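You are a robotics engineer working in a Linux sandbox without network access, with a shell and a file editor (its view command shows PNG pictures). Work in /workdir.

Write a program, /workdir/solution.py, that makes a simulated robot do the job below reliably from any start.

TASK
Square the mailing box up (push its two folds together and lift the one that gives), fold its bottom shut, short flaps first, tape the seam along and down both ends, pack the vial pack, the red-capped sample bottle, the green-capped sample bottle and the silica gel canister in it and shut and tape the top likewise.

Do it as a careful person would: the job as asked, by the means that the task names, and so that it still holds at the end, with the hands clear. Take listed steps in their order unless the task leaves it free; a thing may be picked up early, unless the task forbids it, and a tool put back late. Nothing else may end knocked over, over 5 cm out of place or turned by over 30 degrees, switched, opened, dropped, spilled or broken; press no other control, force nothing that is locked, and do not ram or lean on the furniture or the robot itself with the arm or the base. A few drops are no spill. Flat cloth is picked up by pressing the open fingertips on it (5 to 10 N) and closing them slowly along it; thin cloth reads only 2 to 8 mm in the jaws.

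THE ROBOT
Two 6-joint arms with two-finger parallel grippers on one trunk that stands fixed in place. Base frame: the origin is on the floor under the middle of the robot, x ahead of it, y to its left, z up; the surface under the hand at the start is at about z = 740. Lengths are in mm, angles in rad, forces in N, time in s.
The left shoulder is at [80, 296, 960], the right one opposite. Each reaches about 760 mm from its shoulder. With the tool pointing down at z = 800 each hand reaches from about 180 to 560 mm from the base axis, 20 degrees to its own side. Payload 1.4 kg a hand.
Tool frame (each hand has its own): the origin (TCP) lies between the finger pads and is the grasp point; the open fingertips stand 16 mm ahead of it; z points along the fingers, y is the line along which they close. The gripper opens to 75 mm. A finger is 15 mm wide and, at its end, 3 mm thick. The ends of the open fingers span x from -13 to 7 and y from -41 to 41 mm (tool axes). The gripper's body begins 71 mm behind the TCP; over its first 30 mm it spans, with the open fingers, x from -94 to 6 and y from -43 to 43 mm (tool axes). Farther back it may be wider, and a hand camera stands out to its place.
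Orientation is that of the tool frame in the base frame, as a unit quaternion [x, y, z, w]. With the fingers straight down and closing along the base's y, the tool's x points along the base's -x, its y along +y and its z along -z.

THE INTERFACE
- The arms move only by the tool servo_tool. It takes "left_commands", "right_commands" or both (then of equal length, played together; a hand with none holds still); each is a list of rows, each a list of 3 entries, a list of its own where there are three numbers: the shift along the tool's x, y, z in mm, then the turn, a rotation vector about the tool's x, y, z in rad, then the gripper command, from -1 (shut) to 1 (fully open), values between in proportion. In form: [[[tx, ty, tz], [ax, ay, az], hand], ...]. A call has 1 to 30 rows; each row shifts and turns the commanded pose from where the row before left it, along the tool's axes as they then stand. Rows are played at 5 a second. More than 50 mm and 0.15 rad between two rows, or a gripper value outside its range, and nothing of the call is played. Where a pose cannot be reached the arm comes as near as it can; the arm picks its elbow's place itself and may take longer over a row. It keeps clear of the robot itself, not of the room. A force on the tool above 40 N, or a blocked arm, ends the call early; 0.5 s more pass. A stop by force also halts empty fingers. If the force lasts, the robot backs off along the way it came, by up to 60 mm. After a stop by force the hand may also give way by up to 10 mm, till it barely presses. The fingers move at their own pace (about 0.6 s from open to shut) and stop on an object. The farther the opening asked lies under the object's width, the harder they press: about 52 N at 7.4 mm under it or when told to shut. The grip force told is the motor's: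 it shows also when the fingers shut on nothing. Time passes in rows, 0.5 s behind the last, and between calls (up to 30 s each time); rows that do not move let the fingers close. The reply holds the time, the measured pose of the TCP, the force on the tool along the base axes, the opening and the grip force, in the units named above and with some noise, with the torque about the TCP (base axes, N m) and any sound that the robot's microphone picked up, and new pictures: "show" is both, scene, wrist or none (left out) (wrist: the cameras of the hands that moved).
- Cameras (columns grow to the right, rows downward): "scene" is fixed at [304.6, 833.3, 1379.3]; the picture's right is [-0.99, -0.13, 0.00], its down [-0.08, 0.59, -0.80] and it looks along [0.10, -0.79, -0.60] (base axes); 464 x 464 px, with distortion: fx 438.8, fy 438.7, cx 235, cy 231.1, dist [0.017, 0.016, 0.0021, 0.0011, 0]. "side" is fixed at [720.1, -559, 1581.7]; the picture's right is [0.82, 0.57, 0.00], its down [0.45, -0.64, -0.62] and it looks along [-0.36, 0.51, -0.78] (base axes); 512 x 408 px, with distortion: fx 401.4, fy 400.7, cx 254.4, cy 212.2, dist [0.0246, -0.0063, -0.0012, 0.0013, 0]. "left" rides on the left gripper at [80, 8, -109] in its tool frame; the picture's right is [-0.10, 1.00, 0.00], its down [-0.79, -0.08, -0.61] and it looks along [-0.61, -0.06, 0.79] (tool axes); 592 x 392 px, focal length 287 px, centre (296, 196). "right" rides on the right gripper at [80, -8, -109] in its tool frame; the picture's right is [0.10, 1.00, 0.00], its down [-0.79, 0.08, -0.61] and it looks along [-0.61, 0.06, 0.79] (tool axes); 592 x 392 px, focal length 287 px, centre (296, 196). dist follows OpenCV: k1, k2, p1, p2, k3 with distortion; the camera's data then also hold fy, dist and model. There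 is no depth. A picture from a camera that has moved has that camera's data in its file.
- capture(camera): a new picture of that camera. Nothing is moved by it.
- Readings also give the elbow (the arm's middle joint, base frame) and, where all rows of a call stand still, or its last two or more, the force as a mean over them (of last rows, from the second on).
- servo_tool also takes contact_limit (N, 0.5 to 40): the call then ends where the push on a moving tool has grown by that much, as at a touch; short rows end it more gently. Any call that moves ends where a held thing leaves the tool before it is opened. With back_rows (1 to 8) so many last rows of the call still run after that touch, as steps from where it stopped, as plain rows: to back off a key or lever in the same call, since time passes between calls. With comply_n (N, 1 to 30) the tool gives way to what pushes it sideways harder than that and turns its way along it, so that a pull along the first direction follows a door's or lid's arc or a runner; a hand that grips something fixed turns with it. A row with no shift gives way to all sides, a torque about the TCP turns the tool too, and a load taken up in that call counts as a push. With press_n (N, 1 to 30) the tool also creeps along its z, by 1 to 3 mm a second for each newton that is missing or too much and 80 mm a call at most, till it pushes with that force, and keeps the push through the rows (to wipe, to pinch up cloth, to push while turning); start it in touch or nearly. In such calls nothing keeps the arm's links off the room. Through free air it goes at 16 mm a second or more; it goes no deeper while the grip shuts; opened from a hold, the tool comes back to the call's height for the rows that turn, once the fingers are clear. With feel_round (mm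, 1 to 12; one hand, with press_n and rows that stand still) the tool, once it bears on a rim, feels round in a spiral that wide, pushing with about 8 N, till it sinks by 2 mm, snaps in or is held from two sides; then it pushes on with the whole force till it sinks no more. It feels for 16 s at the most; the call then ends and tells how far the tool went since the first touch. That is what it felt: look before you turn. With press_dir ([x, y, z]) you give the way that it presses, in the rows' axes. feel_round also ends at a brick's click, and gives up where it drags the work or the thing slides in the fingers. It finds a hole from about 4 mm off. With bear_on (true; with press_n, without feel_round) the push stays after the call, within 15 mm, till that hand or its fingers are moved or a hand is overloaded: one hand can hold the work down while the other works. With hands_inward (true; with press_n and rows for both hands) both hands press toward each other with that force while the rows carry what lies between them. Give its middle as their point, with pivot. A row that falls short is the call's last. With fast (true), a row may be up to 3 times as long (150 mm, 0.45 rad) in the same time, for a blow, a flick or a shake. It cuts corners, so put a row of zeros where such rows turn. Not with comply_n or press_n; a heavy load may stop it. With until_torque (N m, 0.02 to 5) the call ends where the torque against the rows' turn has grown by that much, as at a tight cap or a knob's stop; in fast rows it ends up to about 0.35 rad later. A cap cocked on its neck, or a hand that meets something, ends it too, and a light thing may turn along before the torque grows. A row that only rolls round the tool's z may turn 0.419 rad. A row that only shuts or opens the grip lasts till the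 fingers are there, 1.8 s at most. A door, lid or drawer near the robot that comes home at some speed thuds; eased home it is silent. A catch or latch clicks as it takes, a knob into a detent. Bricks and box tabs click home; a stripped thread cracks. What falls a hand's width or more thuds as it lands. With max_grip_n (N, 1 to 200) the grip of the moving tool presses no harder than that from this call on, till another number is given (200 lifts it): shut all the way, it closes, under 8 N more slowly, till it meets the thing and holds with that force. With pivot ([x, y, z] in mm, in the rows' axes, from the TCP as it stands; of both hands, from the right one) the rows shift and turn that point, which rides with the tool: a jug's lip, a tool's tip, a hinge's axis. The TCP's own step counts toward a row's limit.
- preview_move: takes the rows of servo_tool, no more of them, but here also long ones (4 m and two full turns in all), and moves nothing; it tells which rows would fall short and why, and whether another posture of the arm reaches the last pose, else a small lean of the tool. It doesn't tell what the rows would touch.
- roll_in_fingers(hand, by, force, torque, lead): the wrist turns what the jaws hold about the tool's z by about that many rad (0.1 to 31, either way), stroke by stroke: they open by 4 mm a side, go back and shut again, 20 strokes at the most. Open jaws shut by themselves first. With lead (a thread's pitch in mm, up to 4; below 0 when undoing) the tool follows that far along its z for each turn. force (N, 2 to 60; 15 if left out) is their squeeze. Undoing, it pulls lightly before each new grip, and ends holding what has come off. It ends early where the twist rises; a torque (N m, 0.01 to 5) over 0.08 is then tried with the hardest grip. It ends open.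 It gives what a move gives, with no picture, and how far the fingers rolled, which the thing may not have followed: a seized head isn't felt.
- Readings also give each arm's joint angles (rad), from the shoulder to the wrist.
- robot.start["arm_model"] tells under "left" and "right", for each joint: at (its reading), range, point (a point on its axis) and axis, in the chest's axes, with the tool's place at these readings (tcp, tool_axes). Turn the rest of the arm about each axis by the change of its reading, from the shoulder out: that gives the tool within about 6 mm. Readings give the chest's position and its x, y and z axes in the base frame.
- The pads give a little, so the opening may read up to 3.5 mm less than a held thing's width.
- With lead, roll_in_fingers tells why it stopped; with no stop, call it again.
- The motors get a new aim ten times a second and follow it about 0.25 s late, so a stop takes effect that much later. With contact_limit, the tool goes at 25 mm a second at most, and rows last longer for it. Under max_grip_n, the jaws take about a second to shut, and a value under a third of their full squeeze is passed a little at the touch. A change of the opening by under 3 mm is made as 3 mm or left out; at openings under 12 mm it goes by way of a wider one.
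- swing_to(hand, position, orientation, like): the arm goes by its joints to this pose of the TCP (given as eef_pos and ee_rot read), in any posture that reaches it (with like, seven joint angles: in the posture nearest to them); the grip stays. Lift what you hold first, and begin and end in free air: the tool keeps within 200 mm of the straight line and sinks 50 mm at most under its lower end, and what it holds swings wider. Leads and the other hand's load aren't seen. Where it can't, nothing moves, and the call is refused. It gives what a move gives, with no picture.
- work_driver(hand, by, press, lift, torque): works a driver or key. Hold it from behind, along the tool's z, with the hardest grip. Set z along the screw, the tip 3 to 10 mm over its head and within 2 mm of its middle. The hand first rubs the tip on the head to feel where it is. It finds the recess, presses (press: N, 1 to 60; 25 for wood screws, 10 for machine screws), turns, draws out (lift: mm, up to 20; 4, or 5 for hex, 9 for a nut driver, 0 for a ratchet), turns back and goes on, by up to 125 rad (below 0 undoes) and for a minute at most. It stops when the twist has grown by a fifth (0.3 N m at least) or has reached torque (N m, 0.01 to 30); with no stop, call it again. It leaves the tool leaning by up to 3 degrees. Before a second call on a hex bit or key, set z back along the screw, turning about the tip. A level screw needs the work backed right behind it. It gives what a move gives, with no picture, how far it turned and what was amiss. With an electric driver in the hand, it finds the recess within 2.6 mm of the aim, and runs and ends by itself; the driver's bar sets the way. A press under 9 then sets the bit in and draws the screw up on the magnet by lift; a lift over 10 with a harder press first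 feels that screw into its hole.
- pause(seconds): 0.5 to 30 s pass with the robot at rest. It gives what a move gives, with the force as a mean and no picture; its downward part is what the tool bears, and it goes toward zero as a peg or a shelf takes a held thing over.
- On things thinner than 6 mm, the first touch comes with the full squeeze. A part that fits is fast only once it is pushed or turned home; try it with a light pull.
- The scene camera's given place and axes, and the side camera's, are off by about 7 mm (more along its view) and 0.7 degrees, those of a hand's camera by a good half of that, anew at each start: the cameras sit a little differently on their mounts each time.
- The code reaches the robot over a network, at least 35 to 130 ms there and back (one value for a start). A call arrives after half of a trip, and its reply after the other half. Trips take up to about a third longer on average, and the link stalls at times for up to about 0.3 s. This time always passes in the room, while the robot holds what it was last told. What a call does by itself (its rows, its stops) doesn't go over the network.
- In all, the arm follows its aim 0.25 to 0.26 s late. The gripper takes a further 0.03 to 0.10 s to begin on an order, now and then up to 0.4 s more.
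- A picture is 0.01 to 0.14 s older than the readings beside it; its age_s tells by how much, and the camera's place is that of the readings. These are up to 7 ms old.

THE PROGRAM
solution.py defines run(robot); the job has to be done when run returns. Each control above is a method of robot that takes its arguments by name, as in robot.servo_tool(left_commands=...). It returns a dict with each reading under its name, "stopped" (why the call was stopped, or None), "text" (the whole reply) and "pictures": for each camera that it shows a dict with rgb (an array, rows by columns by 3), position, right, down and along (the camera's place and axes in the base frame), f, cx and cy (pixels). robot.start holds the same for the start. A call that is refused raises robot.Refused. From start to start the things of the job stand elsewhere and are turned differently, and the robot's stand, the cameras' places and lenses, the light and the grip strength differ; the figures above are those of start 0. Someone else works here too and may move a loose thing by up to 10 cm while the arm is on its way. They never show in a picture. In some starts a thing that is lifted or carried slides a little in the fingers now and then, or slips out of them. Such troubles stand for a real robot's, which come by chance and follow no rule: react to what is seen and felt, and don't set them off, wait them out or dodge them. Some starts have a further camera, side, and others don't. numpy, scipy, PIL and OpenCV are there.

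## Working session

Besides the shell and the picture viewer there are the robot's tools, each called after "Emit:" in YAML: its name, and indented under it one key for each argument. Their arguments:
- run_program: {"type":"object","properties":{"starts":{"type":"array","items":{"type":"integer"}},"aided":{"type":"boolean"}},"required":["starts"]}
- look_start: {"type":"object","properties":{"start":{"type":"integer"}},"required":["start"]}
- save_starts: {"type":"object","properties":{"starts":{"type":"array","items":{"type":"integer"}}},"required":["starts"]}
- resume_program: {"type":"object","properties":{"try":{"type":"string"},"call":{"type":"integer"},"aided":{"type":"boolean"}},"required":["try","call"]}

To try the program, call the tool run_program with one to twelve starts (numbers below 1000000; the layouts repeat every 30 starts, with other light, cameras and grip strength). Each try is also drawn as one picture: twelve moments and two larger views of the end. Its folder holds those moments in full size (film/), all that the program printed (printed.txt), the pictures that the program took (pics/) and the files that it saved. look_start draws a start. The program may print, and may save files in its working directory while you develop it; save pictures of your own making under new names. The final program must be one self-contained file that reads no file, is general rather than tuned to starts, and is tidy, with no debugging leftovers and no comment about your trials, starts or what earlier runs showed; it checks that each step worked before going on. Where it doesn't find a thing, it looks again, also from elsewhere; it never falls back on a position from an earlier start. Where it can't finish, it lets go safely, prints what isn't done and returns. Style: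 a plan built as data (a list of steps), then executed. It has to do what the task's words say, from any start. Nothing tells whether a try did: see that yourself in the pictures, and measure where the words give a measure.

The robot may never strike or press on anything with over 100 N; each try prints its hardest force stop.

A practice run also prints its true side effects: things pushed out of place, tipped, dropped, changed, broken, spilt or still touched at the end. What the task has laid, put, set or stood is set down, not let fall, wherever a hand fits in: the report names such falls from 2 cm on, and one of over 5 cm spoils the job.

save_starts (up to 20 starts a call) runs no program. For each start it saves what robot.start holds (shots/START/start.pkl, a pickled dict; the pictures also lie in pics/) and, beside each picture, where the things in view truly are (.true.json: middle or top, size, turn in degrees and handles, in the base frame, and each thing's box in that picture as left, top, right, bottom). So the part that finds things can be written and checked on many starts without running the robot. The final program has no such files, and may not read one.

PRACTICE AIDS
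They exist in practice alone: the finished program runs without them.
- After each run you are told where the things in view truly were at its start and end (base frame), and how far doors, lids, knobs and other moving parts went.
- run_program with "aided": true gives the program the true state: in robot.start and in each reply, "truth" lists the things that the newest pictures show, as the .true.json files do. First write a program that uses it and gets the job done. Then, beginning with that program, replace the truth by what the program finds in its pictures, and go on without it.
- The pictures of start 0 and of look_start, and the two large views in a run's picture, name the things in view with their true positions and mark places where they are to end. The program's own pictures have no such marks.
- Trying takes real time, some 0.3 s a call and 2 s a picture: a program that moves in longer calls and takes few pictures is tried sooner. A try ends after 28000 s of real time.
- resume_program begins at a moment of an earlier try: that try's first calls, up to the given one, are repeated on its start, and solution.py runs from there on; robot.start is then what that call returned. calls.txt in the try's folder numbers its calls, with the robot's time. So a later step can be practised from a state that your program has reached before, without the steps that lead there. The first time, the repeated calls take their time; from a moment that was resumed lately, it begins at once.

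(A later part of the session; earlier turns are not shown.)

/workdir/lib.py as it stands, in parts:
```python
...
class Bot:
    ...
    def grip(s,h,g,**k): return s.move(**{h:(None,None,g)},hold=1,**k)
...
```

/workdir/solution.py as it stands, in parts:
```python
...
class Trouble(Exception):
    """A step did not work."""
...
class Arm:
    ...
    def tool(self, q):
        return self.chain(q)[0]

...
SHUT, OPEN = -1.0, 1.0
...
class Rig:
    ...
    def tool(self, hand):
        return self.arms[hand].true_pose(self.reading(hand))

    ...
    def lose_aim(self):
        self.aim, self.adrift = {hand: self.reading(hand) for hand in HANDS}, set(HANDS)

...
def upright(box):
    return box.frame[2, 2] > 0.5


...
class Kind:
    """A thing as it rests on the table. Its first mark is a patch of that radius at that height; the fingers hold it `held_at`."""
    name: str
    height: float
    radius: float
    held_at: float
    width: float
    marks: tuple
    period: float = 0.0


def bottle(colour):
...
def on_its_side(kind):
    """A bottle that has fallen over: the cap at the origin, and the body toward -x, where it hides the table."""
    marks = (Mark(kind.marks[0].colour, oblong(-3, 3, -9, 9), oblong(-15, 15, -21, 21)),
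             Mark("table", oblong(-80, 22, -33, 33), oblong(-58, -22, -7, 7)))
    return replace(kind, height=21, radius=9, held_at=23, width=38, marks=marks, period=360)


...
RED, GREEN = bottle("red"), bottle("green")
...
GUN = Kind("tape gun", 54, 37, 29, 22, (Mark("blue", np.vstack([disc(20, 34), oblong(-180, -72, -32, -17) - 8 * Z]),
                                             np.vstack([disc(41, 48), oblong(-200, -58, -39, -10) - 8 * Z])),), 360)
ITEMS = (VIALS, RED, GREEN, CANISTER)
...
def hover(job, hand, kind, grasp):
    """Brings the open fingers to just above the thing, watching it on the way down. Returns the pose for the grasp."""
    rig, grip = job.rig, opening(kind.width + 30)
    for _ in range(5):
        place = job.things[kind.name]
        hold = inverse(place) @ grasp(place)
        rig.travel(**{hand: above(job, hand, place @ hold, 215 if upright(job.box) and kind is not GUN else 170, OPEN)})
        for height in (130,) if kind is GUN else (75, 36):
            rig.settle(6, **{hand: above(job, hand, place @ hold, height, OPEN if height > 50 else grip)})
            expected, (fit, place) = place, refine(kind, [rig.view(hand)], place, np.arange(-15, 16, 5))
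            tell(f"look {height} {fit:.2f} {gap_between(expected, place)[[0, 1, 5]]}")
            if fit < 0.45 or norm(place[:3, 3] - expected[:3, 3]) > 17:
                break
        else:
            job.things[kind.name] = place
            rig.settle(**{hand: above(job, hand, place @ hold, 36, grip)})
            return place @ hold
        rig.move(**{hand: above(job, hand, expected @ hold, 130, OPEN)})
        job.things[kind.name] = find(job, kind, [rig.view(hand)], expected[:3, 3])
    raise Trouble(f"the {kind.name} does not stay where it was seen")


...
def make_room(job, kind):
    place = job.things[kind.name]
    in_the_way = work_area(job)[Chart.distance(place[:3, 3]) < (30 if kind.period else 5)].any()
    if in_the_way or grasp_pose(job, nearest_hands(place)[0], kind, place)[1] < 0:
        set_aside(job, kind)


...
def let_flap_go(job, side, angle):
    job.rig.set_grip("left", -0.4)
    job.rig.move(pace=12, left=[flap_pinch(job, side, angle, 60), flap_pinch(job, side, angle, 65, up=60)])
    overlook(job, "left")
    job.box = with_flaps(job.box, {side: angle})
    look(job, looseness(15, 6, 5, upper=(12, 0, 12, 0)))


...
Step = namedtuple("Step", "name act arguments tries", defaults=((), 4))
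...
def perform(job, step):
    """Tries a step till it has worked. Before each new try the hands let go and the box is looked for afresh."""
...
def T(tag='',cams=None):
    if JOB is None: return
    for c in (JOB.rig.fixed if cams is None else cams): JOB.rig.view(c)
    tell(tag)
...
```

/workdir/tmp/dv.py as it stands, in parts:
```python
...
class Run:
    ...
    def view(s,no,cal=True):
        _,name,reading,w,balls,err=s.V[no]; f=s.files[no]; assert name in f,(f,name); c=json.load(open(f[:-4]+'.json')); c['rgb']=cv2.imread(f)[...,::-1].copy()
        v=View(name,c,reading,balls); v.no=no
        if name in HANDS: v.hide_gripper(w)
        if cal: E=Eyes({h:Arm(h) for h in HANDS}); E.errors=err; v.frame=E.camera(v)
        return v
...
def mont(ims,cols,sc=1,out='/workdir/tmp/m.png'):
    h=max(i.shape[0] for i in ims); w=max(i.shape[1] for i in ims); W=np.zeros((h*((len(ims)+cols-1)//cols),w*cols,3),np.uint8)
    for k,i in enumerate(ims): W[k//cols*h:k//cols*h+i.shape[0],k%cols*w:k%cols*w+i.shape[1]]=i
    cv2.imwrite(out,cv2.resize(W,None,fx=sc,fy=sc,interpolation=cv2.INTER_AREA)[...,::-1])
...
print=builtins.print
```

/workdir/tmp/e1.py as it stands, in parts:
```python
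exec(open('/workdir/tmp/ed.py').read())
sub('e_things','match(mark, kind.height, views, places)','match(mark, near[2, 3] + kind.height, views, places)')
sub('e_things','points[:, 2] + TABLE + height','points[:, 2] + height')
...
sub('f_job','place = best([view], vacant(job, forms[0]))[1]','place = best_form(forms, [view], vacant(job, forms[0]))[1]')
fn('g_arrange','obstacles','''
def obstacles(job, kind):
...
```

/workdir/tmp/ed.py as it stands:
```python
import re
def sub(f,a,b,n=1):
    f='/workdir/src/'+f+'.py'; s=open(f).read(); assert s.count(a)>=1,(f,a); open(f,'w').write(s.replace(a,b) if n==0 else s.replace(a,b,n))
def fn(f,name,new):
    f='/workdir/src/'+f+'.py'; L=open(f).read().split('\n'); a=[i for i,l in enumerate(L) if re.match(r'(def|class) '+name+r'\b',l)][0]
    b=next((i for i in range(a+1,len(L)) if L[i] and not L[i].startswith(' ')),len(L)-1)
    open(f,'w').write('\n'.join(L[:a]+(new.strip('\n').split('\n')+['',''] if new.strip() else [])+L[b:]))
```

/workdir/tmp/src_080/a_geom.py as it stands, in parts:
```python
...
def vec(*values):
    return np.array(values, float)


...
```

Emit:
run_program:
  starts: [59,17]
  aided: true

```text
start 59: the program ran to its end; ended at 201 s after 123 calls; force stops 0; side effects: none; picture: runs/081_start59/film.png
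truly, at the start (base frame, mm): mailing box middle [460.0, 5.0, 742.0], turned -90.0 degrees; vial pack middle [397.0, 306.0, 759.0], turned -33.0 degrees; mailing box inside top [415.0, 5.0, 828.0], turned -90.0 degrees; red-capped sample bottle middle [348.0, -343.0, 775.0], turned -111.0 degrees; green-capped sample bottle middle [304.0, 200.0, 775.0], turned -87.0 degrees; silica gel canister middle [517.0, 288.0, 761.0], turned -144.0 degrees; mailing box front bottom flap middle [366.0, 5.0, 742.0], turned to 0.0 degrees (shut 90.0, open 0.0); mailing box back bottom flap middle [366.0, -165.0, 752.0], turned to 0.0 degrees (shut 90.0, open 0.0); mailing box left bottom flap middle [370.0, 40.0, 749.0], turned to 0.0 degrees (shut 90.0, open 0.0); mailing box right bottom flap middle [370.0, -200.0, 745.0], turned to -0.0 degrees (shut 90.0, open 0.0); mailing box left wall middle [460.0, 40.0, 749.0], turned to 2.0 degrees (shut 90.0, open 0.0); mailing box back wall middle [460.0, -165.0, 752.0], turned to 178.0 degrees (shut 90.0, open 0.0); mailing box right wall middle [460.0, -200.0, 745.0], turned to 2.0 degrees (shut 90.0, open 0.0); mailing box left top flap middle [550.0, 40.0, 749.0], turned to 0.0 degrees (shut 90.0, open 0.0); mailing box front top flap middle [554.0, 5.0, 742.0], turned to 0.0 degrees (shut 90.0, open 0.0); mailing box back top flap middle [554.0, -165.0, 752.0], turned to 0.0 degrees (shut 90.0, open 0.0)
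truly, at the end (base frame, mm): mailing box middle [424.0, 5.0, 742.0], turned -89.0 degrees; vial pack middle [402.0, 401.0, 759.0], turned 16.0 degrees; mailing box inside top [380.0, 5.0, 828.0], turned -89.0 degrees; red-capped sample bottle middle [365.0, -351.0, 775.0], turned -111.0 degrees; green-capped sample bottle middle [518.0, 383.0, 775.0], turned -95.0 degrees; silica gel canister middle [489.0, 463.0, 761.0], turned -83.0 degrees; blue tape gun middle [472.0, -459.0, 769.0], turned 69.0 degrees; mailing box right wall middle [427.0, -200.0, 745.0], turned to 2.0 degrees (shut 90.0, open 0.0); mailing box right top flap middle [517.0, -199.0, 745.0], turned to -0.0 degrees (shut 90.0, open 0.0); mailing box right bottom flap middle [337.0, -201.0, 745.0], turned to 0.0 degrees (shut 90.0, open 0.0); mailing box left bottom flap middle [334.0, 39.0, 749.0], turned to 0.0 degrees (shut 90.0, open 0.0); mailing box back wall middle [427.0, -165.0, 752.0], turned to 178.0 degrees (shut 90.0, open 0.0); mailing box back top flap middle [520.0, -164.0, 752.0], turned to 0.0 degrees (shut 90.0, open 0.0); mailing box left wall middle [424.0, 40.0, 749.0], turned to 2.0 degrees (shut 90.0, open 0.0); mailing box back bottom flap middle [333.0, -166.0, 752.0], turned to 0.0 degrees (shut 90.0, open 0.0); mailing box front bottom flap middle [331.0, 4.0, 742.0], turned to 0.1 degrees (shut 90.0, open 0.0)
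truly, parts that move: mailing box front bottom flap turns from 90 (shut) to 0 (open) degrees: 0 at the start, 0 to 0.1 on the way, 0.1 at the end; mailing box back bottom flap turns from 90 (shut) to 0 (open) degrees: 0 at the start, 0 to 0 on the way, 0 at the end; mailing box left bottom flap turns from 90 (shut) to 0 (open) degrees: 0 at the start, 0 to 0 on the way, 0 at the end; mailing box right bottom flap turns from 90 (shut) to 0 (open) degrees: -0 at the start, -0 to -0 on the way, 0 at the end; mailing box left wall turns from 90 (shut) to 0 (open) degrees: 2 at the start, 2 to 2 on the way, 2 at the end; mailing box back wall turns from 90 (shut) to 0 (open) degrees: 178 at the start, 178 to 178 on the way, 178 at the end; mailing box right wall turns from 90 (shut) to 0 (open) degrees: 2 at the start, 2 to 2 on the way, 2 at the end; mailing box left top flap turns from 90 (shut) to 0 (open) degrees: 0 at the start, 0 to 0 on the way, 0 at the end
The box is packed, shut and taped.
real 339 s 28 pics

start 17: the program ran to its end; ended at 266 s after 162 calls; force stops 0; side effects: none; picture: runs/081_start17/film.png
truly, at the start (base frame, mm): mailing box middle [364.0, -23.0, 742.0], turned -94.0 degrees; vial pack middle [351.0, 168.0, 759.0], turned 63.0 degrees; mailing box inside top [320.0, -20.0, 828.0], turned -94.0 degrees; red-capped sample bottle middle [293.0, -354.0, 775.0], turned -71.0 degrees; green-capped sample bottle middle [342.0, 255.0, 775.0], turned 164.0 degrees; silica gel canister middle [578.0, 84.0, 761.0], turned -38.0 degrees; mailing box back bottom flap middle [259.0, -186.0, 752.0], turned to 0.0 degrees (shut 90.0, open 0.0); mailing box back wall middle [353.0, -192.0, 752.0], turned to 178.0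 degrees (shut 90.0, open 0.0); mailing box left bottom flap middle [277.0, 18.0, 749.0], turned to 0.0 degrees (shut 90.0, open 0.0); mailing box left wall middle [366.0, 12.0, 749.0], turned to 2.0 degrees (shut 90.0, open 0.0); mailing box right bottom flap middle [261.0, -221.0, 745.0], turned to -0.0 degrees (shut 90.0, open 0.0); mailing box right wall middle [350.0, -228.0, 745.0], turned to 2.0 degrees (shut 90.0, open 0.0); mailing box front bottom flap middle [270.0, -17.0, 742.0], turned to 0.0 degrees (shut 90.0, open 0.0); mailing box back top flap middle [446.0, -199.0, 752.0], turned to 0.0 degrees (shut 90.0, open 0.0); mailing box right top flap middle [440.0, -233.0, 745.0], turned to -0.0 degrees (shut 90.0, open 0.0); mailing box left top flap middle [456.0, 6.0, 749.0], turned to 0.0 degrees (shut 90.0, open 0.0)
truly, at the end (base frame, mm): mailing box middle [430.0, 2.0, 742.0], turned -91.0 degrees; vial pack middle [407.0, 351.0, 759.0], turned -171.0 degrees; mailing box inside top [385.0, 3.0, 828.0], turned -91.0 degrees; red-capped sample bottle middle [369.0, -451.0, 775.0], turned -89.0 degrees; green-capped sample bottle middle [290.0, 272.0, 775.0], turned 169.0 degrees; silica gel canister middle [532.0, 316.0, 761.0], turned -13.0 degrees; blue tape gun middle [477.0, -464.0, 769.0], turned 69.0 degrees; mailing box right top flap middle [515.0, -205.0, 745.0], turned to -0.0 degrees (shut 90.0, open 0.0); mailing box right wall middle [425.0, -203.0, 745.0], turned to 2.0 degrees (shut 90.0, open 0.0); mailing box left bottom flap middle [341.0, 39.0, 749.0], turned to 0.0 degrees (shut 90.0, open 0.0); mailing box right bottom flap middle [335.0, -201.0, 745.0], turned to -0.0 degrees (shut 90.0, open 0.0); mailing box back top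 flap middle [520.0, -170.0, 752.0], turned to 0.0 degrees (shut 90.0, open 0.0); mailing box back wall middle [426.0, -168.0, 752.0], turned to 178.0 degrees (shut 90.0, open 0.0); mailing box left wall middle [431.0, 37.0, 749.0], turned to 2.0 degrees (shut 90.0, open 0.0); mailing box front bottom flap middle [336.0, 4.0, 742.0], turned to 0.0 degrees (shut 90.0, open 0.0); mailing box back bottom flap middle [332.0, -166.0, 752.0], turned to 0.0 degrees (shut 90.0, open 0.0)
truly, parts that move: mailing box back bottom flap turns from 90 (shut) to 0 (open) degrees: 0 at the start, 0 to 0 on the way, 0 at the end; mailing box back wall turns from 90 (shut) to 0 (open) degrees: 178 at the start, 178 to 178 on the way, 178 at the end; mailing box left bottom flap turns from 90 (shut) to 0 (open) degrees: 0 at the start, 0 to 0 on the way, 0 at the end; mailing box left wall turns from 90 (shut) to 0 (open) degrees: 2 at the start, 2 to 2 on the way, 2 at the end; mailing box right bottom flap turns from 90 (shut) to 0 (open) degrees: -0 at the start, -0 to -0 on the way, -0 at the end; mailing box right wall turns from 90 (shut) to 0 (open) degrees: 2 at the start, 2 to 2 on the way, 2 at the end; mailing box front bottom flap turns from 90 (shut) to 0 (open) degrees: 0 at the start, 0 to 0 on the way, 0 at the end; mailing box back top flap turns from 90 (shut) to 0 (open) degrees: 0 at the start, 0 to 0 on the way, 0 at the end
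  !stop 57 stopped in row 5 (right hand): the held thing left the tool; the commanded pose is now the measured one
make room: red-capped sample bottle: a move was cut short (stopped in row 5 (right hand): the held thing left the tool; the commanded pose is now the measured one)
The box is packed, shut and taped.
real 449 s 41 pics
```

```bash
cd /workdir; grep -v '^ ' runs/081_start17/dev.txt | cut -c1-90 | sed -n 1,22p; python3 - <<'E'
exec(open('/workdir/tmp/dv.py').read())
R=Run('81:17')
for n in range(52,82):
    e=R.log[n]; t=[x for x in e[1].get('truth') or [] if 'red' in x['name']]
    if e[1]: print(n,e[0][:5],vec(*e[1].get('right_eef_pos',[0])).round(),e[1].get('right_width'),e[1].get('right_grip_force'),t and (t[0]['centre'],t[0].get('tilt')))
E
```

```text
[29 t36] find the box and the t box [358. -21. 828.] az-94 sh2 fl[0. 0. 0. 0.] err[ 6. -2.
[32 t56] look 75 1.00 [ 1.5 -0.4 -0.1] box [358. -21. 828.] az-94 sh2 fl[0. 0. 0. 0.] err[
[34 t58] look 36 0.98 [ 2.9 -0.2 -0.9] box [358. -21. 828.] az-94 sh2 fl[0. 0. 0. 0.] err[
[47 t82] make room: vial pack box [358. -21. 828.] az-94 sh2 fl[0. 0. 0. 0.] err[ 6. -2.  
[50 t86] look 75 0.89 [-1.7  1.3  0. ] box [358. -21. 828.] az-94 sh2 fl[0. 0. 0. 0.] err[
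[52 t88] look 36 0.88 [0.3 0.3 0. ] box [358. -21. 828.] az-94 sh2 fl[0. 0. 0. 0.] err[ 6.
make room: red-capped sample bottle: a move was cut short (stopped in row 5 (right hand): 
[73 t119] examined 70 [ 284.5 -351.5  740. ] box [359. -21. 828.] az-93 sh2 fl[ 0.  0. -0.
[76 t125] look 75 0.89 [ 0.5 -0.5  0. ] box [359. -21. 828.] az-93 sh2 fl[ 0.  0. -0.  0.]
[78 t127] look 36 0.87 [ 0.3 -0.7  0. ] box [359. -21. 828.] az-93 sh2 fl[ 0.  0. -0.  0.]
[90 t147] make room: red-capped  box [359. -21. 828.] az-93 sh2 fl[ 0.  0. -0.  0.] err[ 5
[93 t152] look 75 0.94 [-2.  1.  0.] box [359. -21. 828.] az-93 sh2 fl[ 0.  0. -0.  0.] er
[95 t154] look 36 0.00 [-13.1  -1.    0. ] box [359. -21. 828.] az-93 sh2 fl[ 0.  0. -0.  
[102 t162] look 75 0.95 [-1.  0.  0.] box [359. -21. 828.] az-93 sh2 fl[ 0.  0. -0.  0.] e
[104 t164] look 36 0.90 [ 0.5 -0.5  0. ] box [359. -21. 828.] az-93 sh2 fl[ 0.  0. -0.  0.
[115 t183] make room: green-cappe box [359. -21. 828.] az-93 sh2 fl[ 0.  0. -0.  0.] err[ 
[118 t190] look 75 0.79 [-0.5 -2.5  0. ] box [359. -21. 828.] az-93 sh2 fl[ 0.  0. -0.  0.
[120 t191] look 36 0.69 [-3.  0.  0.] box [359. -21. 828.] az-93 sh2 fl[ 0.  0. -0.  0.] e
[132 t213] make room: silica gel  box [359. -21. 828.] az-93 sh2 fl[ 0.  0. -0.  0.] err[ 
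[145 t236] slide the flat box int box [424.   3. 828.] az-91 sh2 fl[0. 0. 0. 0.] err[ 6. -
[148 t242] look 130 0.83 [ 2.1 -1.1  1. ] box [424.   3. 828.] az-91 sh2 fl[0. 0. 0. 0.] e
[162 t266] gun miss [ 3.3 -8.4  0.   0.   0.  -2.9] box [424.   3. 828.] az-91 sh2 fl[0. 0
52 captu [0.] None None ([293.0, -354.0, 775.0], 0)
53 servo [ 293. -358.  850.] 57.1 0.0 ([293.0, -354.0, 775.0], 0)
54 servo [ 291. -357.  848.] 57.1 0.1 ([293.0, -354.0, 775.0], 0)
55 servo [ 293. -358.  813.] 57.1 0.1 ([293.0, -354.0, 775.0], 0)
56 servo [ 292. -356.  811.] 26.9 14.3 ([293.0, -353.0, 775.0], 0)
57 servo [ 291. -356.  857.] 0.3 0.0 ([291.0, -354.0, 775.0], 0)
58 pause [ 291. -356.  857.] 0.3 0.0 ([291.0, -354.0, 775.0], 0)
59 servo [ 291. -357.  857.] 20.4 0.1 ([291.0, -354.0, 775.0], 0)
60 servo [ 292. -355. 1042.] 20.4 0.1 ([291.0, -354.0, 775.0], 0)
61 servo [ 292. -355. 1042.] 20.4 0.0 ([291.0, -354.0, 775.0], 0)
62 servo [ 292. -355. 1042.] 20.4 0.1 ([291.0, -354.0, 775.0], 0)
63 servo [ 288. -247. 1074.] 75.0 0.0 ([291.0, -354.0, 775.0], 0)
64 swing [ 287. -246. 1074.] 75.0 0.0 ([291.0, -354.0, 775.0], 0)
65 swing [ 288. -247. 1074.] 75.0 0.1 ([291.0, -354.0, 775.0], 0)
66 captu [0.] None None ([291.0, -354.0, 775.0], 0)
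67 captu [0.] None None ([291.0, -354.0, 775.0], 0)
68 servo [ 275. -425.  999.] 75.0 0.0 ([291.0, -354.0, 775.0], 0)
69 captu [0.] None None ([291.0, -354.0, 775.0], 0)
70 servo [ 306. -352.  998.] 75.0 0.0 ([291.0, -354.0, 775.0], 0)
71 captu [0.] None None ([291.0, -354.0, 775.0], 0)
72 servo [ 303. -271.  995.] 75.0 0.1 ([291.0, -354.0, 775.0], 0)
73 captu [0.] None None ([291.0, -354.0, 775.0], 0)
74 servo [ 290. -356.  980.] 75.0 0.0 ([291.0, -354.0, 775.0], 0)
75 servo [ 290. -357.  887.] 75.0 0.2 ([291.0, -354.0, 775.0], 0)
76 captu [0.] None None ([291.0, -354.0, 775.0], 0)
77 servo [ 290. -358.  847.] 57.1 0.0 ([291.0, -354.0, 775.0], 0)
78 captu [0.] None None ([291.0, -354.0, 775.0], 0)
79 servo [ 290. -358.  847.] 57.1 0.1 ([291.0, -354.0, 775.0], 0)
80 servo [ 291. -359.  812.] 57.1 0.0 ([291.0, -354.0, 775.0], 0)
81 servo [ 290. -359.  811.] 26.6 15.4 ([291.0, -354.0, 775.0], 0)
```

```bash
cd /workdir; cat > exp/r59.py <<'E'

BASE=54
def recover(job):
    rig=job.rig; rig.reply=rig.robot.start; rig.lose_aim(); rig.grip['right']=SHUT
    job.loads['right']=(RED, rig.tool('right'))
    first=[True]
    def act(job):
        if first: first.pop(); raise Trouble('slipped')
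        make_room(job,RED)
    perform(job,Step('red',act,(),4)); T('end')
E
./bd run=80:59 from="make room: red" x=exp/r59.py only=recover; sed -i 's/^BASE=45$/BASE=54/' solution.py; tail -3 solution.py | cut -c1-60
```

```text
resume 080_start59 45 make room: red-capped sample bottle | 45 75.6 s servo_tool

RESUME=b'gASVxz8BAAAAAACMI21ha2Ugcm9vbTogcmVkLWNhcHBlZCBzYW1
BASE=54
```

Emit:
resume_program:
  try: "080_start59"
  call: 54
  aided: true

```text
start 59: the program ran to its end; ended at 511 s after 330 calls; force stops 0; side effects: red-capped sample bottle was let fall 5 cm into its place; picture: runs/082_start59/film.png
truly, at the start (base frame, mm): mailing box middle [460.0, 5.0, 742.0], turned -90.0 degrees; vial pack middle [397.0, 306.0, 759.0], turned -33.0 degrees; mailing box inside top [415.0, 5.0, 828.0], turned -90.0 degrees; red-capped sample bottle middle [348.0, -343.0, 775.0], turned -111.0 degrees; green-capped sample bottle middle [304.0, 200.0, 775.0], turned -87.0 degrees; silica gel canister middle [517.0, 288.0, 761.0], turned -144.0 degrees; mailing box front bottom flap middle [366.0, 5.0, 742.0], turned to 0.0 degrees (shut 90.0, open 0.0); mailing box back bottom flap middle [366.0, -165.0, 752.0], turned to 0.0 degrees (shut 90.0, open 0.0); mailing box left bottom flap middle [370.0, 40.0, 749.0], turned to 0.0 degrees (shut 90.0, open 0.0); mailing box right bottom flap middle [370.0, -200.0, 745.0], turned to -0.0 degrees (shut 90.0, open 0.0); mailing box left wall middle [460.0, 40.0, 749.0], turned to 2.0 degrees (shut 90.0, open 0.0); mailing box back wall middle [460.0, -165.0, 752.0], turned to 178.0 degrees (shut 90.0, open 0.0); mailing box right wall middle [460.0, -200.0, 745.0], turned to 2.0 degrees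 (shut 90.0, open 0.0); mailing box left top flap middle [550.0, 40.0, 749.0], turned to 0.0 degrees (shut 90.0, open 0.0); mailing box front top flap middle [554.0, 5.0, 742.0], turned to 0.0 degrees (shut 90.0, open 0.0); mailing box back top flap middle [554.0, -165.0, 752.0], turned to 0.0 degrees (shut 90.0, open 0.0)
truly, at the end (base frame, mm): mailing box middle [460.0, 5.0, 742.0], turned -90.0 degrees; vial pack middle [400.0, 402.0, 759.0], turned 16.0 degrees; mailing box inside top [415.0, 5.0, 828.0], turned -90.0 degrees; red-capped sample bottle middle [333.0, -390.0, 759.0], turned 155.0 degrees; green-capped sample bottle middle [304.0, 200.0, 775.0], turned -87.0 degrees; silica gel canister middle [517.0, 288.0, 761.0], turned -144.0 degrees; blue tape gun middle [474.0, -456.0, 769.0], turned 2.0 degrees; mailing box left bottom flap middle [370.0, 40.0, 749.0], turned to 0.0 degrees (shut 90.0, open 0.0); mailing box front bottom flap middle [366.0, 5.0, 742.0], turned to 0.0 degrees (shut 90.0, open 0.0); mailing box left wall middle [460.0, 40.0, 749.0], turned to 2.0 degrees (shut 90.0, open 0.0); mailing box right bottom flap middle [370.0, -200.0, 745.0], turned to -0.0 degrees (shut 90.0, open 0.0); mailing box left top flap middle [550.0, 40.0, 749.0], turned to 0.0 degrees (shut 90.0, open 0.0); mailing box back bottom flap middle [366.0, -165.0, 752.0], turned to 0.0 degrees (shut 90.0, open 0.0); mailing box back wall middle [460.0, -165.0, 752.0], turned to 178.0 degrees (shut 90.0, open 0.0); mailing box right top flap middle [550.0, -200.0, 745.0], turned to -0.0 degrees (shut 90.0, open 0.0); mailing box front top flap middle [554.0, 5.0, 742.0], turned to 0.0 degrees (shut 90.0, open 0.0)
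truly, parts that move: mailing box front bottom flap turns from 90 (shut) to 0 (open) degrees: 0 at the start, 0 to 0 on the way, 0 at the end; mailing box back bottom flap turns from 90 (shut) to 0 (open) degrees: 0 at the start, 0 to 0 on the way, 0 at the end; mailing box left bottom flap turns from 90 (shut) to 0 (open) degrees: 0 at the start, 0 to 0 on the way, 0 at the end; mailing box right bottom flap turns from 90 (shut) to 0 (open) degrees: -0 at the start, -0 to -0 on the way, -0 at the end; mailing box left wall turns from 90 (shut) to 0 (open) degrees: 2 at the start, 2 to 2 on the way, 2 at the end; mailing box back wall turns from 90 (shut) to 0 (open) degrees: 178 at the start, 178 to 178 on the way, 178 at the end; mailing box right wall turns from 90 (shut) to 0 (open) degrees: 2 at the start, 2 to 2 on the way, 2 at the end; mailing box left top flap turns from 90 (shut) to 0 (open) degrees: 0 at the start, 0 to 0 on the way, 0 at the end
  !stop 54 stopped in row 6 (right hand): the held thing left the tool; the commanded pose is now the measured one
red: slipped
red: the red-capped sample bottle does not stay where it was seen
red: the red-capped sample bottle does not stay where it was seen
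red: the red-capped sample bottle does not stay where it was seen
real 695 s 151 pics
```

```bash
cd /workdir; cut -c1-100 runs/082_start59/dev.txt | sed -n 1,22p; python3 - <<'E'
exec(open('/workdir/tmp/dv.py').read())
R=Run('82'); ns=sorted(R.V); print(ns[:24])
mont([R.view(n).rgb for n in ns[2:14]],4,0.55)
E
```

```text
  !stop 54 stopped in row 6 (right hand): the held thing left the tool; the commanded pose is now th
red: slipped
[70 t110] examined 21 [ 327.3 -417.9  740. ] box [465.   6. 828.] az-90 sh2 fl[9. 0. 1. 0.] err[-5. 
[70 t110] way -1 [-0.6  0.  -0.8] [ 381.5 -345.5  804. ] 1 box [465.   6. 828.] az-90 sh2 fl[9. 0. 1
[73 t118] look 75 0.59 [-19.    3.9  10.3] box [465.   6. 828.] az-90 sh2 fl[9. 0. 1. 0.] err[-5. -1
[92 t142] look 75 0.83 [-19.8  -2.8   2. ] box [465.   6. 828.] az-90 sh2 fl[9. 0. 1. 0.] err[-5. -1
[111 t167] look 75 0.63 [-24.    4.    5.5] box [465.   6. 828.] az-90 sh2 fl[9. 0. 1. 0.] err[-5. -
[130 t191] look 75 0.83 [-19.9  -3.5   3.5] box [465.   6. 828.] az-90 sh2 fl[9. 0. 1. 0.] err[-5. -
[149 t216] look 75 0.57 [-21.   -0.9  14.5] box [465.   6. 828.] az-90 sh2 fl[9. 0. 1. 0.] err[-5. -
red: the red-capped sample bottle does not stay where it was seen
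[178 t250] examined 21 [ 326.7 -417.2  740. ] box [464.   7. 828.] az-90 sh2 fl[15.  0. -0.  0.] err
[178 t250] way 9 [-0.7  0.  -0.7] [ 351.6 -368.4  804. ] 1 box [464.   7. 828.] az-90 sh2 fl[15.  0.
[181 t257] look 75 0.43 [-19.    3.4   6.2] box [464.   7. 828.] az-90 sh2 fl[15.  0. -0.  0.] err[-
[200 t282] look 75 0.58 [-22.1   2.9  15.8] box [464.   7. 828.] az-90 sh2 fl[15.  0. -0.  0.] err[-
[219 t306] look 75 0.42 [-19.9  -0.9   3.5] box [464.   7. 828.] az-90 sh2 fl[15.  0. -0.  0.] err[-
[238 t330] look 75 0.42 [-20.2   0.7   4.1] box [464.   7. 828.] az-90 sh2 fl[15.  0. -0.  0.] err[-
[257 t354] look 75 0.61 [-22.    2.1  14.6] box [464.   7. 828.] az-90 sh2 fl[15.  0. -0.  0.] err[-
red: the red-capped sample bottle does not stay where it was seen
[287 t389] examined 21 [ 326.1 -417.3  740. ] box [464.   6. 828.] az-90 sh2 fl[17.  0.  1.  0.] err
[287 t389] way 9 [-0.7  0.  -0.7] [ 351.6 -368.4  804. ] 1 box [464.   6. 828.] az-90 sh2 fl[17.  0.
[290 t396] look 75 0.43 [-16.8   0.7   2.2] box [464.   6. 828.] az-90 sh2 fl[17.  0.  1.  0.] err[-
[309 t420] look 75 0.42 [-19.5  -1.1  -0.4] box [464.   6. 828.] az-90 sh2 fl[17.  0.  1.  0.] err[-
[63, 64, 66, 68, 70, 73, 75, 77, 79, 81, 83, 85, 87, 89, 92, 94, 96, 98, 100, 102, 104, 106, 108, 111]
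```

View /workdir/tmp/m.png

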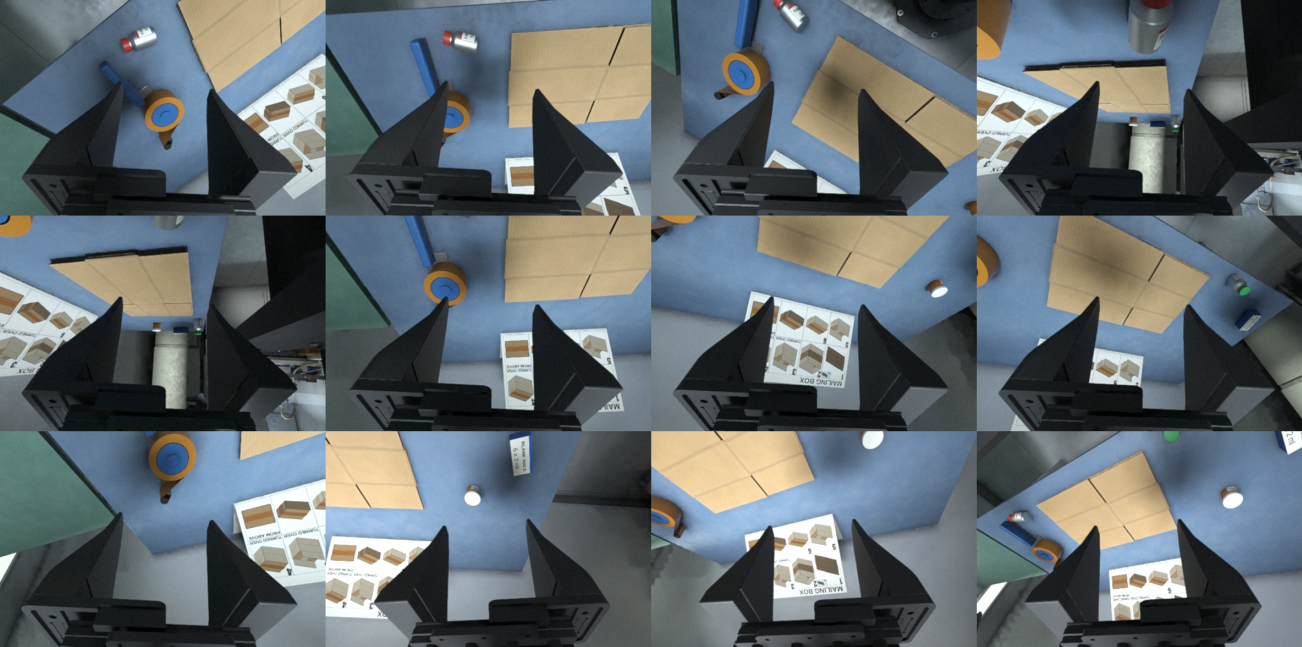

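```bash
cd /workdir; python3 - <<'E'
exec(open('/workdir/tmp/ed.py').read())
sub('e_things','''    """A thing as it rests on the table. Its first mark is a patch of that radius at that height; the fingers hold it `held_at`."""''','''    """A thing as it rests on the table. Its first mark is a patch of that radius at that height.

    The fingers hold it at the height `held_at`; on its way down the hand checks its place from the heights in `looks`.
    """''')
sub('e_things','''    period: float = 0.0
''','''    period: float = 0.0
    looks: tuple = (75, 36)
''')
sub('e_things','marks=marks, period=360)','marks=marks, period=360, looks=())')
sub('e_things','- 8 * Z])),), 360)','- 8 * Z])),), 360, (130,))')
sub('g_arrange','for height in (130,) if kind is GUN else (75, 36):','for height in kind.looks:')
sub('z_plan','upper=(12, 0, 12, 0)))','upper=vec(12, 0, 12, 0) * upright(job.box)))')
E
./bd run=80:59 from="make room: red" x=exp/r59.py only=recover; sed -i 's/^BASE=45$/BASE=54/' solution.py
```

```text
resume 080_start59 45 make room: red-capped sample bottle | 45 75.6 s servo_tool
```

Emit:
resume_program:
  try: "080_start59"
  call: 54
  aided: true

```text
start 59: the program ran to its end; ended at 152 s after 38 calls; force stops 0; side effects: none; picture: runs/083_start59/film.png
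truly, at the start (base frame, mm): mailing box middle [460.0, 5.0, 742.0], turned -90.0 degrees; vial pack middle [397.0, 306.0, 759.0], turned -33.0 degrees; mailing box inside top [415.0, 5.0, 828.0], turned -90.0 degrees; red-capped sample bottle middle [348.0, -343.0, 775.0], turned -111.0 degrees; green-capped sample bottle middle [304.0, 200.0, 775.0], turned -87.0 degrees; silica gel canister middle [517.0, 288.0, 761.0], turned -144.0 degrees; mailing box front bottom flap middle [366.0, 5.0, 742.0], turned to 0.0 degrees (shut 90.0, open 0.0); mailing box back bottom flap middle [366.0, -165.0, 752.0], turned to 0.0 degrees (shut 90.0, open 0.0); mailing box left bottom flap middle [370.0, 40.0, 749.0], turned to 0.0 degrees (shut 90.0, open 0.0); mailing box right bottom flap middle [370.0, -200.0, 745.0], turned to -0.0 degrees (shut 90.0, open 0.0); mailing box left wall middle [460.0, 40.0, 749.0], turned to 2.0 degrees (shut 90.0, open 0.0); mailing box back wall middle [460.0, -165.0, 752.0], turned to 178.0 degrees (shut 90.0, open 0.0); mailing box right wall middle [460.0, -200.0, 745.0], turned to 2.0 degrees (shut 90.0, open 0.0); mailing box left top flap middle [550.0, 40.0, 749.0], turned to 0.0 degrees (shut 90.0, open 0.0); mailing box front top flap middle [554.0, 5.0, 742.0], turned to 0.0 degrees (shut 90.0, open 0.0); mailing box back top flap middle [554.0, -165.0, 752.0], turned to 0.0 degrees (shut 90.0, open 0.0)
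truly, at the end (base frame, mm): mailing box middle [460.0, 5.0, 742.0], turned -90.0 degrees; vial pack middle [400.0, 402.0, 759.0], turned 16.0 degrees; mailing box inside top [415.0, 5.0, 828.0], turned -90.0 degrees; red-capped sample bottle middle [360.0, -358.0, 775.0], turned 24.0 degrees; green-capped sample bottle middle [304.0, 200.0, 775.0], turned -87.0 degrees; silica gel canister middle [517.0, 288.0, 761.0], turned -144.0 degrees; mailing box right bottom flap middle [370.0, -200.0, 745.0], turned to -0.0 degrees (shut 90.0, open 0.0); mailing box back bottom flap middle [366.0, -165.0, 752.0], turned to 0.0 degrees (shut 90.0, open 0.0); mailing box right wall middle [460.0, -200.0, 745.0], turned to 2.0 degrees (shut 90.0, open 0.0); mailing box back wall middle [460.0, -165.0, 752.0], turned to 178.0 degrees (shut 90.0, open 0.0); mailing box right top flap middle [550.0, -200.0, 745.0], turned to -0.0 degrees (shut 90.0, open 0.0); mailing box back top flap middle [554.0, -165.0, 752.0], turned to 0.0 degrees (shut 90.0, open 0.0); blue tape gun middle [474.0, -456.0, 769.0], turned 2.0 degrees; mailing box front bottom flap middle [366.0, 5.0, 742.0], turned to 0.0 degrees (shut 90.0, open 0.0); mailing box left bottom flap middle [370.0, 40.0, 749.0], turned to 0.0 degrees (shut 90.0, open 0.0); mailing box left wall middle [460.0, 40.0, 749.0], turned to 2.0 degrees (shut 90.0, open 0.0)
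truly, parts that move: mailing box front bottom flap turns from 90 (shut) to 0 (open) degrees: 0 at the start, 0 to 0 on the way, 0 at the end; mailing box back bottom flap turns from 90 (shut) to 0 (open) degrees: 0 at the start, 0 to 0 on the way, 0 at the end; mailing box left bottom flap turns from 90 (shut) to 0 (open) degrees: 0 at the start, 0 to 0 on the way, 0 at the end; mailing box right bottom flap turns from 90 (shut) to 0 (open) degrees: -0 at the start, -0 to -0 on the way, -0 at the end; mailing box left wall turns from 90 (shut) to 0 (open) degrees: 2 at the start, 2 to 2 on the way, 2 at the end; mailing box back wall turns from 90 (shut) to 0 (open) degrees: 178 at the start, 178 to 178 on the way, 178 at the end; mailing box right wall turns from 90 (shut) to 0 (open) degrees: 2 at the start, 2 to 2 on the way, 2 at the end; mailing box left top flap turns from 90 (shut) to 0 (open) degrees: 0 at the start, 0 to 0 on the way, 0 at the end
  !stop 54 stopped in row 6 (right hand): the held thing left the tool; the commanded pose is now the measured one
red: slipped
real 93 s 10 pics
```

```bash
cd /workdir; ./bd; rm -rf tmp/src_084; cp -r src tmp/src_084
```

```text
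(no output)
```

Emit:
run_program:
  starts: [97,103,105,106,107,108,109,110,112,113,114,116]
  aided: true

```text
start 97: the program ran to its end; ended at 1157 s after 551 calls; force stops 0; side effects: none; picture: runs/084_start97/film.png
truly, at the start (base frame, mm): mailing box middle [460.0, 5.0, 742.0], turned -90.0 degrees; vial pack middle [518.0, 297.0, 759.0], turned -129.0 degrees; mailing box inside top [415.0, 5.0, 828.0], turned -90.0 degrees; red-capped sample bottle middle [343.0, -321.0, 775.0], turned -113.0 degrees; green-capped sample bottle middle [592.0, 208.0, 775.0], turned 61.0 degrees; silica gel canister middle [486.0, 182.0, 761.0], turned -143.0 degrees; mailing box back bottom flap middle [366.0, -165.0, 752.0], turned to 0.0 degrees (shut 90.0, open 0.0); mailing box front bottom flap middle [366.0, 5.0, 742.0], turned to 0.0 degrees (shut 90.0, open 0.0); mailing box back wall middle [460.0, -165.0, 752.0], turned to 178.0 degrees (shut 90.0, open 0.0); mailing box left bottom flap middle [370.0, 40.0, 749.0], turned to 0.0 degrees (shut 90.0, open 0.0); mailing box left wall middle [460.0, 40.0, 749.0], turned to 2.0 degrees (shut 90.0, open 0.0); mailing box back top flap middle [554.0, -165.0, 752.0], turned to 0.0 degrees (shut 90.0, open 0.0); mailing box front top flap middle [554.0, 5.0, 742.0], turned to 0.0 degrees (shut 90.0, open 0.0); mailing box left top flap middle [550.0, 40.0, 749.0], turned to 0.0 degrees (shut 90.0, open 0.0); blue tape gun middle [474.0, -456.0, 769.0], turned 2.0 degrees
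truly, at the end (base frame, mm): mailing box middle [490.0, -100.0, 792.0], turned -60.0 degrees; vial pack middle [460.0, -120.0, 766.0], turned 120.0 degrees; mailing box inside top [415.0, -144.0, 748.0], turned -60.0 degrees; red-capped sample bottle middle [416.0, -126.0, 780.0], turned 13.0 degrees; green-capped sample bottle middle [377.0, -152.0, 778.0], turned 13.0 degrees; silica gel canister middle [413.0, -173.0, 766.0], turned 174.0 degrees; mailing box back top flap middle [381.0, -171.0, 843.0], turned to 89.6 degrees (shut 90.0, open 0.0); mailing box right top flap middle [455.0, -215.0, 838.0], turned to 91.3 degrees (shut 90.0, open 0.0); mailing box back wall middle [343.0, -193.0, 792.0], turned to 92.3 degrees (shut 90.0, open 0.0); mailing box front top flap middle [453.0, -122.0, 843.0], turned to 90.4 degrees (shut 90.0, open 0.0); mailing box left top flap middle [378.0, -78.0, 835.0], turned to 95.2 degrees (shut 90.0, open 0.0); mailing box right wall middle [478.0, -252.0, 792.0], turned to 87.7 degrees (shut 90.0, open 0.0); mailing box back bottom flap middle [381.0, -171.0, 742.0], turned to 90.0 degrees (shut 90.0, open 0.0); mailing box left wall middle [355.0, -41.0, 792.0], turned to 87.7 degrees (shut 90.0, open 0.0); mailing box left bottom flap middle [378.0, -78.0, 745.0], turned to 89.7 degrees (shut 90.0, open 0.0); mailing box front bottom flap middle [453.0, -122.0, 742.0], turned to 90.0 degrees (shut 90.0, open 0.0)
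truly, parts that move: mailing box back bottom flap turns from 90 (shut) to 0 (open) degrees: 0 at the start, -15.8 to 90.3 on the way, 90 at the end; mailing box front bottom flap turns from 90 (shut) to 0 (open) degrees: 0 at the start, -3.2 to 90 on the way, 90 at the end; mailing box back wall turns from 90 (shut) to 0 (open) degrees: 178 at the start, 45 to 178 on the way, 92.3 at the end; mailing box left bottom flap turns from 90 (shut) to 0 (open) degrees: 0 at the start, 0 to 160.1 on the way, 89.7 at the end; mailing box left wall turns from 90 (shut) to 0 (open) degrees: 2 at the start, 2 to 135 on the way, 87.7 at the end; mailing box back top flap turns from 90 (shut) to 0 (open) degrees: 0 at the start, -0.1 to 90 on the way, 89.6 at the end; mailing box front top flap turns from 90 (shut) to 0 (open) degrees: 0 at the start, -16.2 to 90.4 on the way, 90.4 at the end; mailing box left top flap turns from 90 (shut) to 0 (open) degrees: 0 at the start, 0 to 156.5 on the way, 95.2 at the end
The box is packed, shut and taped.
real 1835 s 82 pics

start 103: the program ran to its end; ended at 1271 s after 629 calls; force stops 0; side effects: none; picture: runs/084_start103/film.png
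truly, at the start (base frame, mm): mailing box middle [441.0, 11.0, 742.0], turned -3.0 degrees; vial pack middle [380.0, 309.0, 759.0], turned -81.0 degrees; mailing box inside top [438.0, -34.0, 828.0], turned -3.0 degrees; red-capped sample bottle middle [495.0, -197.0, 775.0], turned 66.0 degrees; green-capped sample bottle middle [311.0, 257.0, 775.0], turned -93.0 degrees; silica gel canister middle [421.0, 194.0, 761.0], turned 66.0 degrees; mailing box left bottom flap middle [401.0, -77.0, 749.0], turned to 0.0 degrees (shut 90.0, open 0.0); mailing box left top flap middle [411.0, 103.0, 749.0], turned to 0.0 degrees (shut 90.0, open 0.0); mailing box front bottom flap middle [436.0, -83.0, 742.0], turned to 0.0 degrees (shut 90.0, open 0.0); mailing box left wall middle [406.0, 13.0, 749.0], turned to 2.0 degrees (shut 90.0, open 0.0); mailing box front top flap middle [447.0, 104.0, 742.0], turned to 0.0 degrees (shut 90.0, open 0.0); mailing box back bottom flap middle [605.0, -93.0, 752.0], turned to 0.0 degrees (shut 90.0, open 0.0); mailing box back wall middle [611.0, 1.0, 752.0], turned to 178.0 degrees (shut 90.0, open 0.0); mailing box back top flap middle [616.0, 94.0, 752.0], turned to 0.0 degrees (shut 90.0, open 0.0); mailing box right bottom flap middle [640.0, -91.0, 745.0], turned to -0.0 degrees (shut 90.0, open 0.0); mailing box right top flap middle [651.0, 88.0, 745.0], turned to -0.0 degrees (shut 90.0, open 0.0)
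truly, at the end (base frame, mm): mailing box middle [494.0, -95.0, 792.0], turned -58.0 degrees; silica gel canister middle [425.0, -166.0, 766.0], turned 24.0 degrees; mailing box back top flap middle [387.0, -170.0, 843.0], turned to 89.8 degrees (shut 90.0, open 0.0); mailing box right top flap middle [463.0, -212.0, 838.0], turned to 91.2 degrees (shut 90.0, open 0.0); mailing box back wall middle [351.0, -193.0, 792.0], turned to 92.2 degrees (shut 90.0, open 0.0); mailing box left top flap middle [381.0, -77.0, 835.0], turned to 95.8 degrees (shut 90.0, open 0.0); mailing box front top flap middle [457.0, -118.0, 843.0], turned to 90.4 degrees (shut 90.0, open 0.0); mailing box right wall middle [487.0, -247.0, 792.0], turned to 87.8 degrees (shut 90.0, open 0.0); mailing box left wall middle [357.0, -41.0, 792.0], turned to 87.8 degrees (shut 90.0, open 0.0); mailing box right bottom flap middle [463.0, -212.0, 745.0], turned to 89.7 degrees (shut 90.0, open 0.0)
truly, parts that move: mailing box left bottom flap turns from 90 (shut) to 0 (open) degrees: 0 at the start, 0 to 154.2 on the way, 89.7 at the end; mailing box left top flap turns from 90 (shut) to 0 (open) degrees: 0 at the start, 0 to 157.6 on the way, 95.8 at the end; mailing box front bottom flap turns from 90 (shut) to 0 (open) degrees: 0 at the start, -0.3 to 90.4 on the way, 90 at the end; mailing box left wall turns from 90 (shut) to 0 (open) degrees: 2 at the start, 2 to 135 on the way, 87.8 at the end; mailing box front top flap turns from 90 (shut) to 0 (open) degrees: 0 at the start, -15.2 to 90.4 on the way, 90.4 at the end; mailing box back bottom flap turns from 90 (shut) to 0 (open) degrees: 0 at the start, -15.1 to 90.3 on the way, 89.9 at the end; mailing box back wall turns from 90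 (shut) to 0 (open) degrees: 178 at the start, 45 to 178 on the way, 92.2 at the end; mailing box back top flap turns from 90 (shut) to 0 (open) degrees: 0 at the start, -0.1 to 90.3 on the way, 89.8 at the end
The box is packed, shut and taped.
real 2058 s 107 pics

start 105: the program ran to its end; ended at 1142 s after 560 calls; force stops 0; side effects: none; picture: runs/084_start105/film.png
truly, at the start (base frame, mm): mailing box middle [460.0, 5.0, 742.0], turned -90.0 degrees; vial pack middle [532.0, 170.0, 759.0], turned -170.0 degrees; mailing box inside top [415.0, 5.0, 828.0], turned -90.0 degrees; red-capped sample bottle middle [312.0, -313.0, 775.0], turned -61.0 degrees; green-capped sample bottle middle [638.0, 181.0, 775.0], turned -172.0 degrees; silica gel canister middle [385.0, 313.0, 761.0], turned 95.0 degrees; mailing box back bottom flap middle [366.0, -165.0, 752.0], turned to 0.0 degrees (shut 90.0, open 0.0); mailing box right bottom flap middle [370.0, -200.0, 745.0], turned to -0.0 degrees (shut 90.0, open 0.0); mailing box front bottom flap middle [366.0, 5.0, 742.0], turned to 0.0 degrees (shut 90.0, open 0.0); mailing box back wall middle [460.0, -165.0, 752.0], turned to 178.0 degrees (shut 90.0, open 0.0); mailing box left bottom flap middle [370.0, 40.0, 749.0], turned to 0.0 degrees (shut 90.0, open 0.0); mailing box right wall middle [460.0, -200.0, 745.0], turned to 2.0 degrees (shut 90.0, open 0.0); mailing box left wall middle [460.0, 40.0, 749.0], turned to 2.0 degrees (shut 90.0, open 0.0); mailing box back top flap middle [554.0, -165.0, 752.0], turned to 0.0 degrees (shut 90.0, open 0.0); mailing box right top flap middle [550.0, -200.0, 745.0], turned to -0.0 degrees (shut 90.0, open 0.0); mailing box front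 top flap middle [554.0, 5.0, 742.0], turned to 0.0 degrees (shut 90.0, open 0.0)
truly, at the end (base frame, mm): mailing box middle [497.0, -103.0, 792.0], turned -60.0 degrees; mailing box back top flap middle [388.0, -174.0, 843.0], turned to 90.0 degrees (shut 90.0, open 0.0); mailing box right top flap middle [463.0, -218.0, 838.0], turned to 91.3 degrees (shut 90.0, open 0.0); mailing box back wall middle [351.0, -196.0, 792.0], turned to 92.2 degrees (shut 90.0, open 0.0); mailing box front top flap middle [460.0, -124.0, 843.0], turned to 90.4 degrees (shut 90.0, open 0.0); mailing box left top flap middle [386.0, -81.0, 836.0], turned to 94.3 degrees (shut 90.0, open 0.0); mailing box right wall middle [486.0, -254.0, 792.0], turned to 87.8 degrees (shut 90.0, open 0.0); mailing box left wall middle [362.0, -44.0, 792.0], turned to 87.8 degrees (shut 90.0, open 0.0); blue tape gun middle [476.0, -455.0, 769.0], turned 2.0 degrees
truly, parts that move: mailing box back bottom flap turns from 90 (shut) to 0 (open) degrees: 0 at the start, -15.1 to 90.3 on the way, 89.9 at the end; mailing box right bottom flap turns from 90 (shut) to 0 (open) degrees: -0 at the start, -0 to 150.6 on the way, 89.7 at the end; mailing box front bottom flap turns from 90 (shut) to 0 (open) degrees: 0 at the start, -1.9 to 90.1 on the way, 90 at the end; mailing box back wall turns from 90 (shut) to 0 (open) degrees: 178 at the start, 45 to 178 on the way, 92.2 at the end; mailing box left bottom flap turns from 90 (shut) to 0 (open) degrees: 0 at the start, 0 to 156.1 on the way, 89.7 at the end; mailing box right wall turns from 90 (shut) to 0 (open) degrees: 2 at the start, 2 to 135 on the way, 87.8 at the end; mailing box left wall turns from 90 (shut) to 0 (open) degrees: 2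 at the start, 2 to 135 on the way, 87.8 at the end; mailing box back top flap turns from 90 (shut) to 0 (open) degrees: 0 at the start, -0.1 to 90.3 on the way, 90 at the end
The box is packed, shut and taped.
real 1857 s 87 pics

start 106: the program ran to its end; ended at 1126 s after 548 calls; force stops 0; side effects: none; picture: runs/084_start106/film.png
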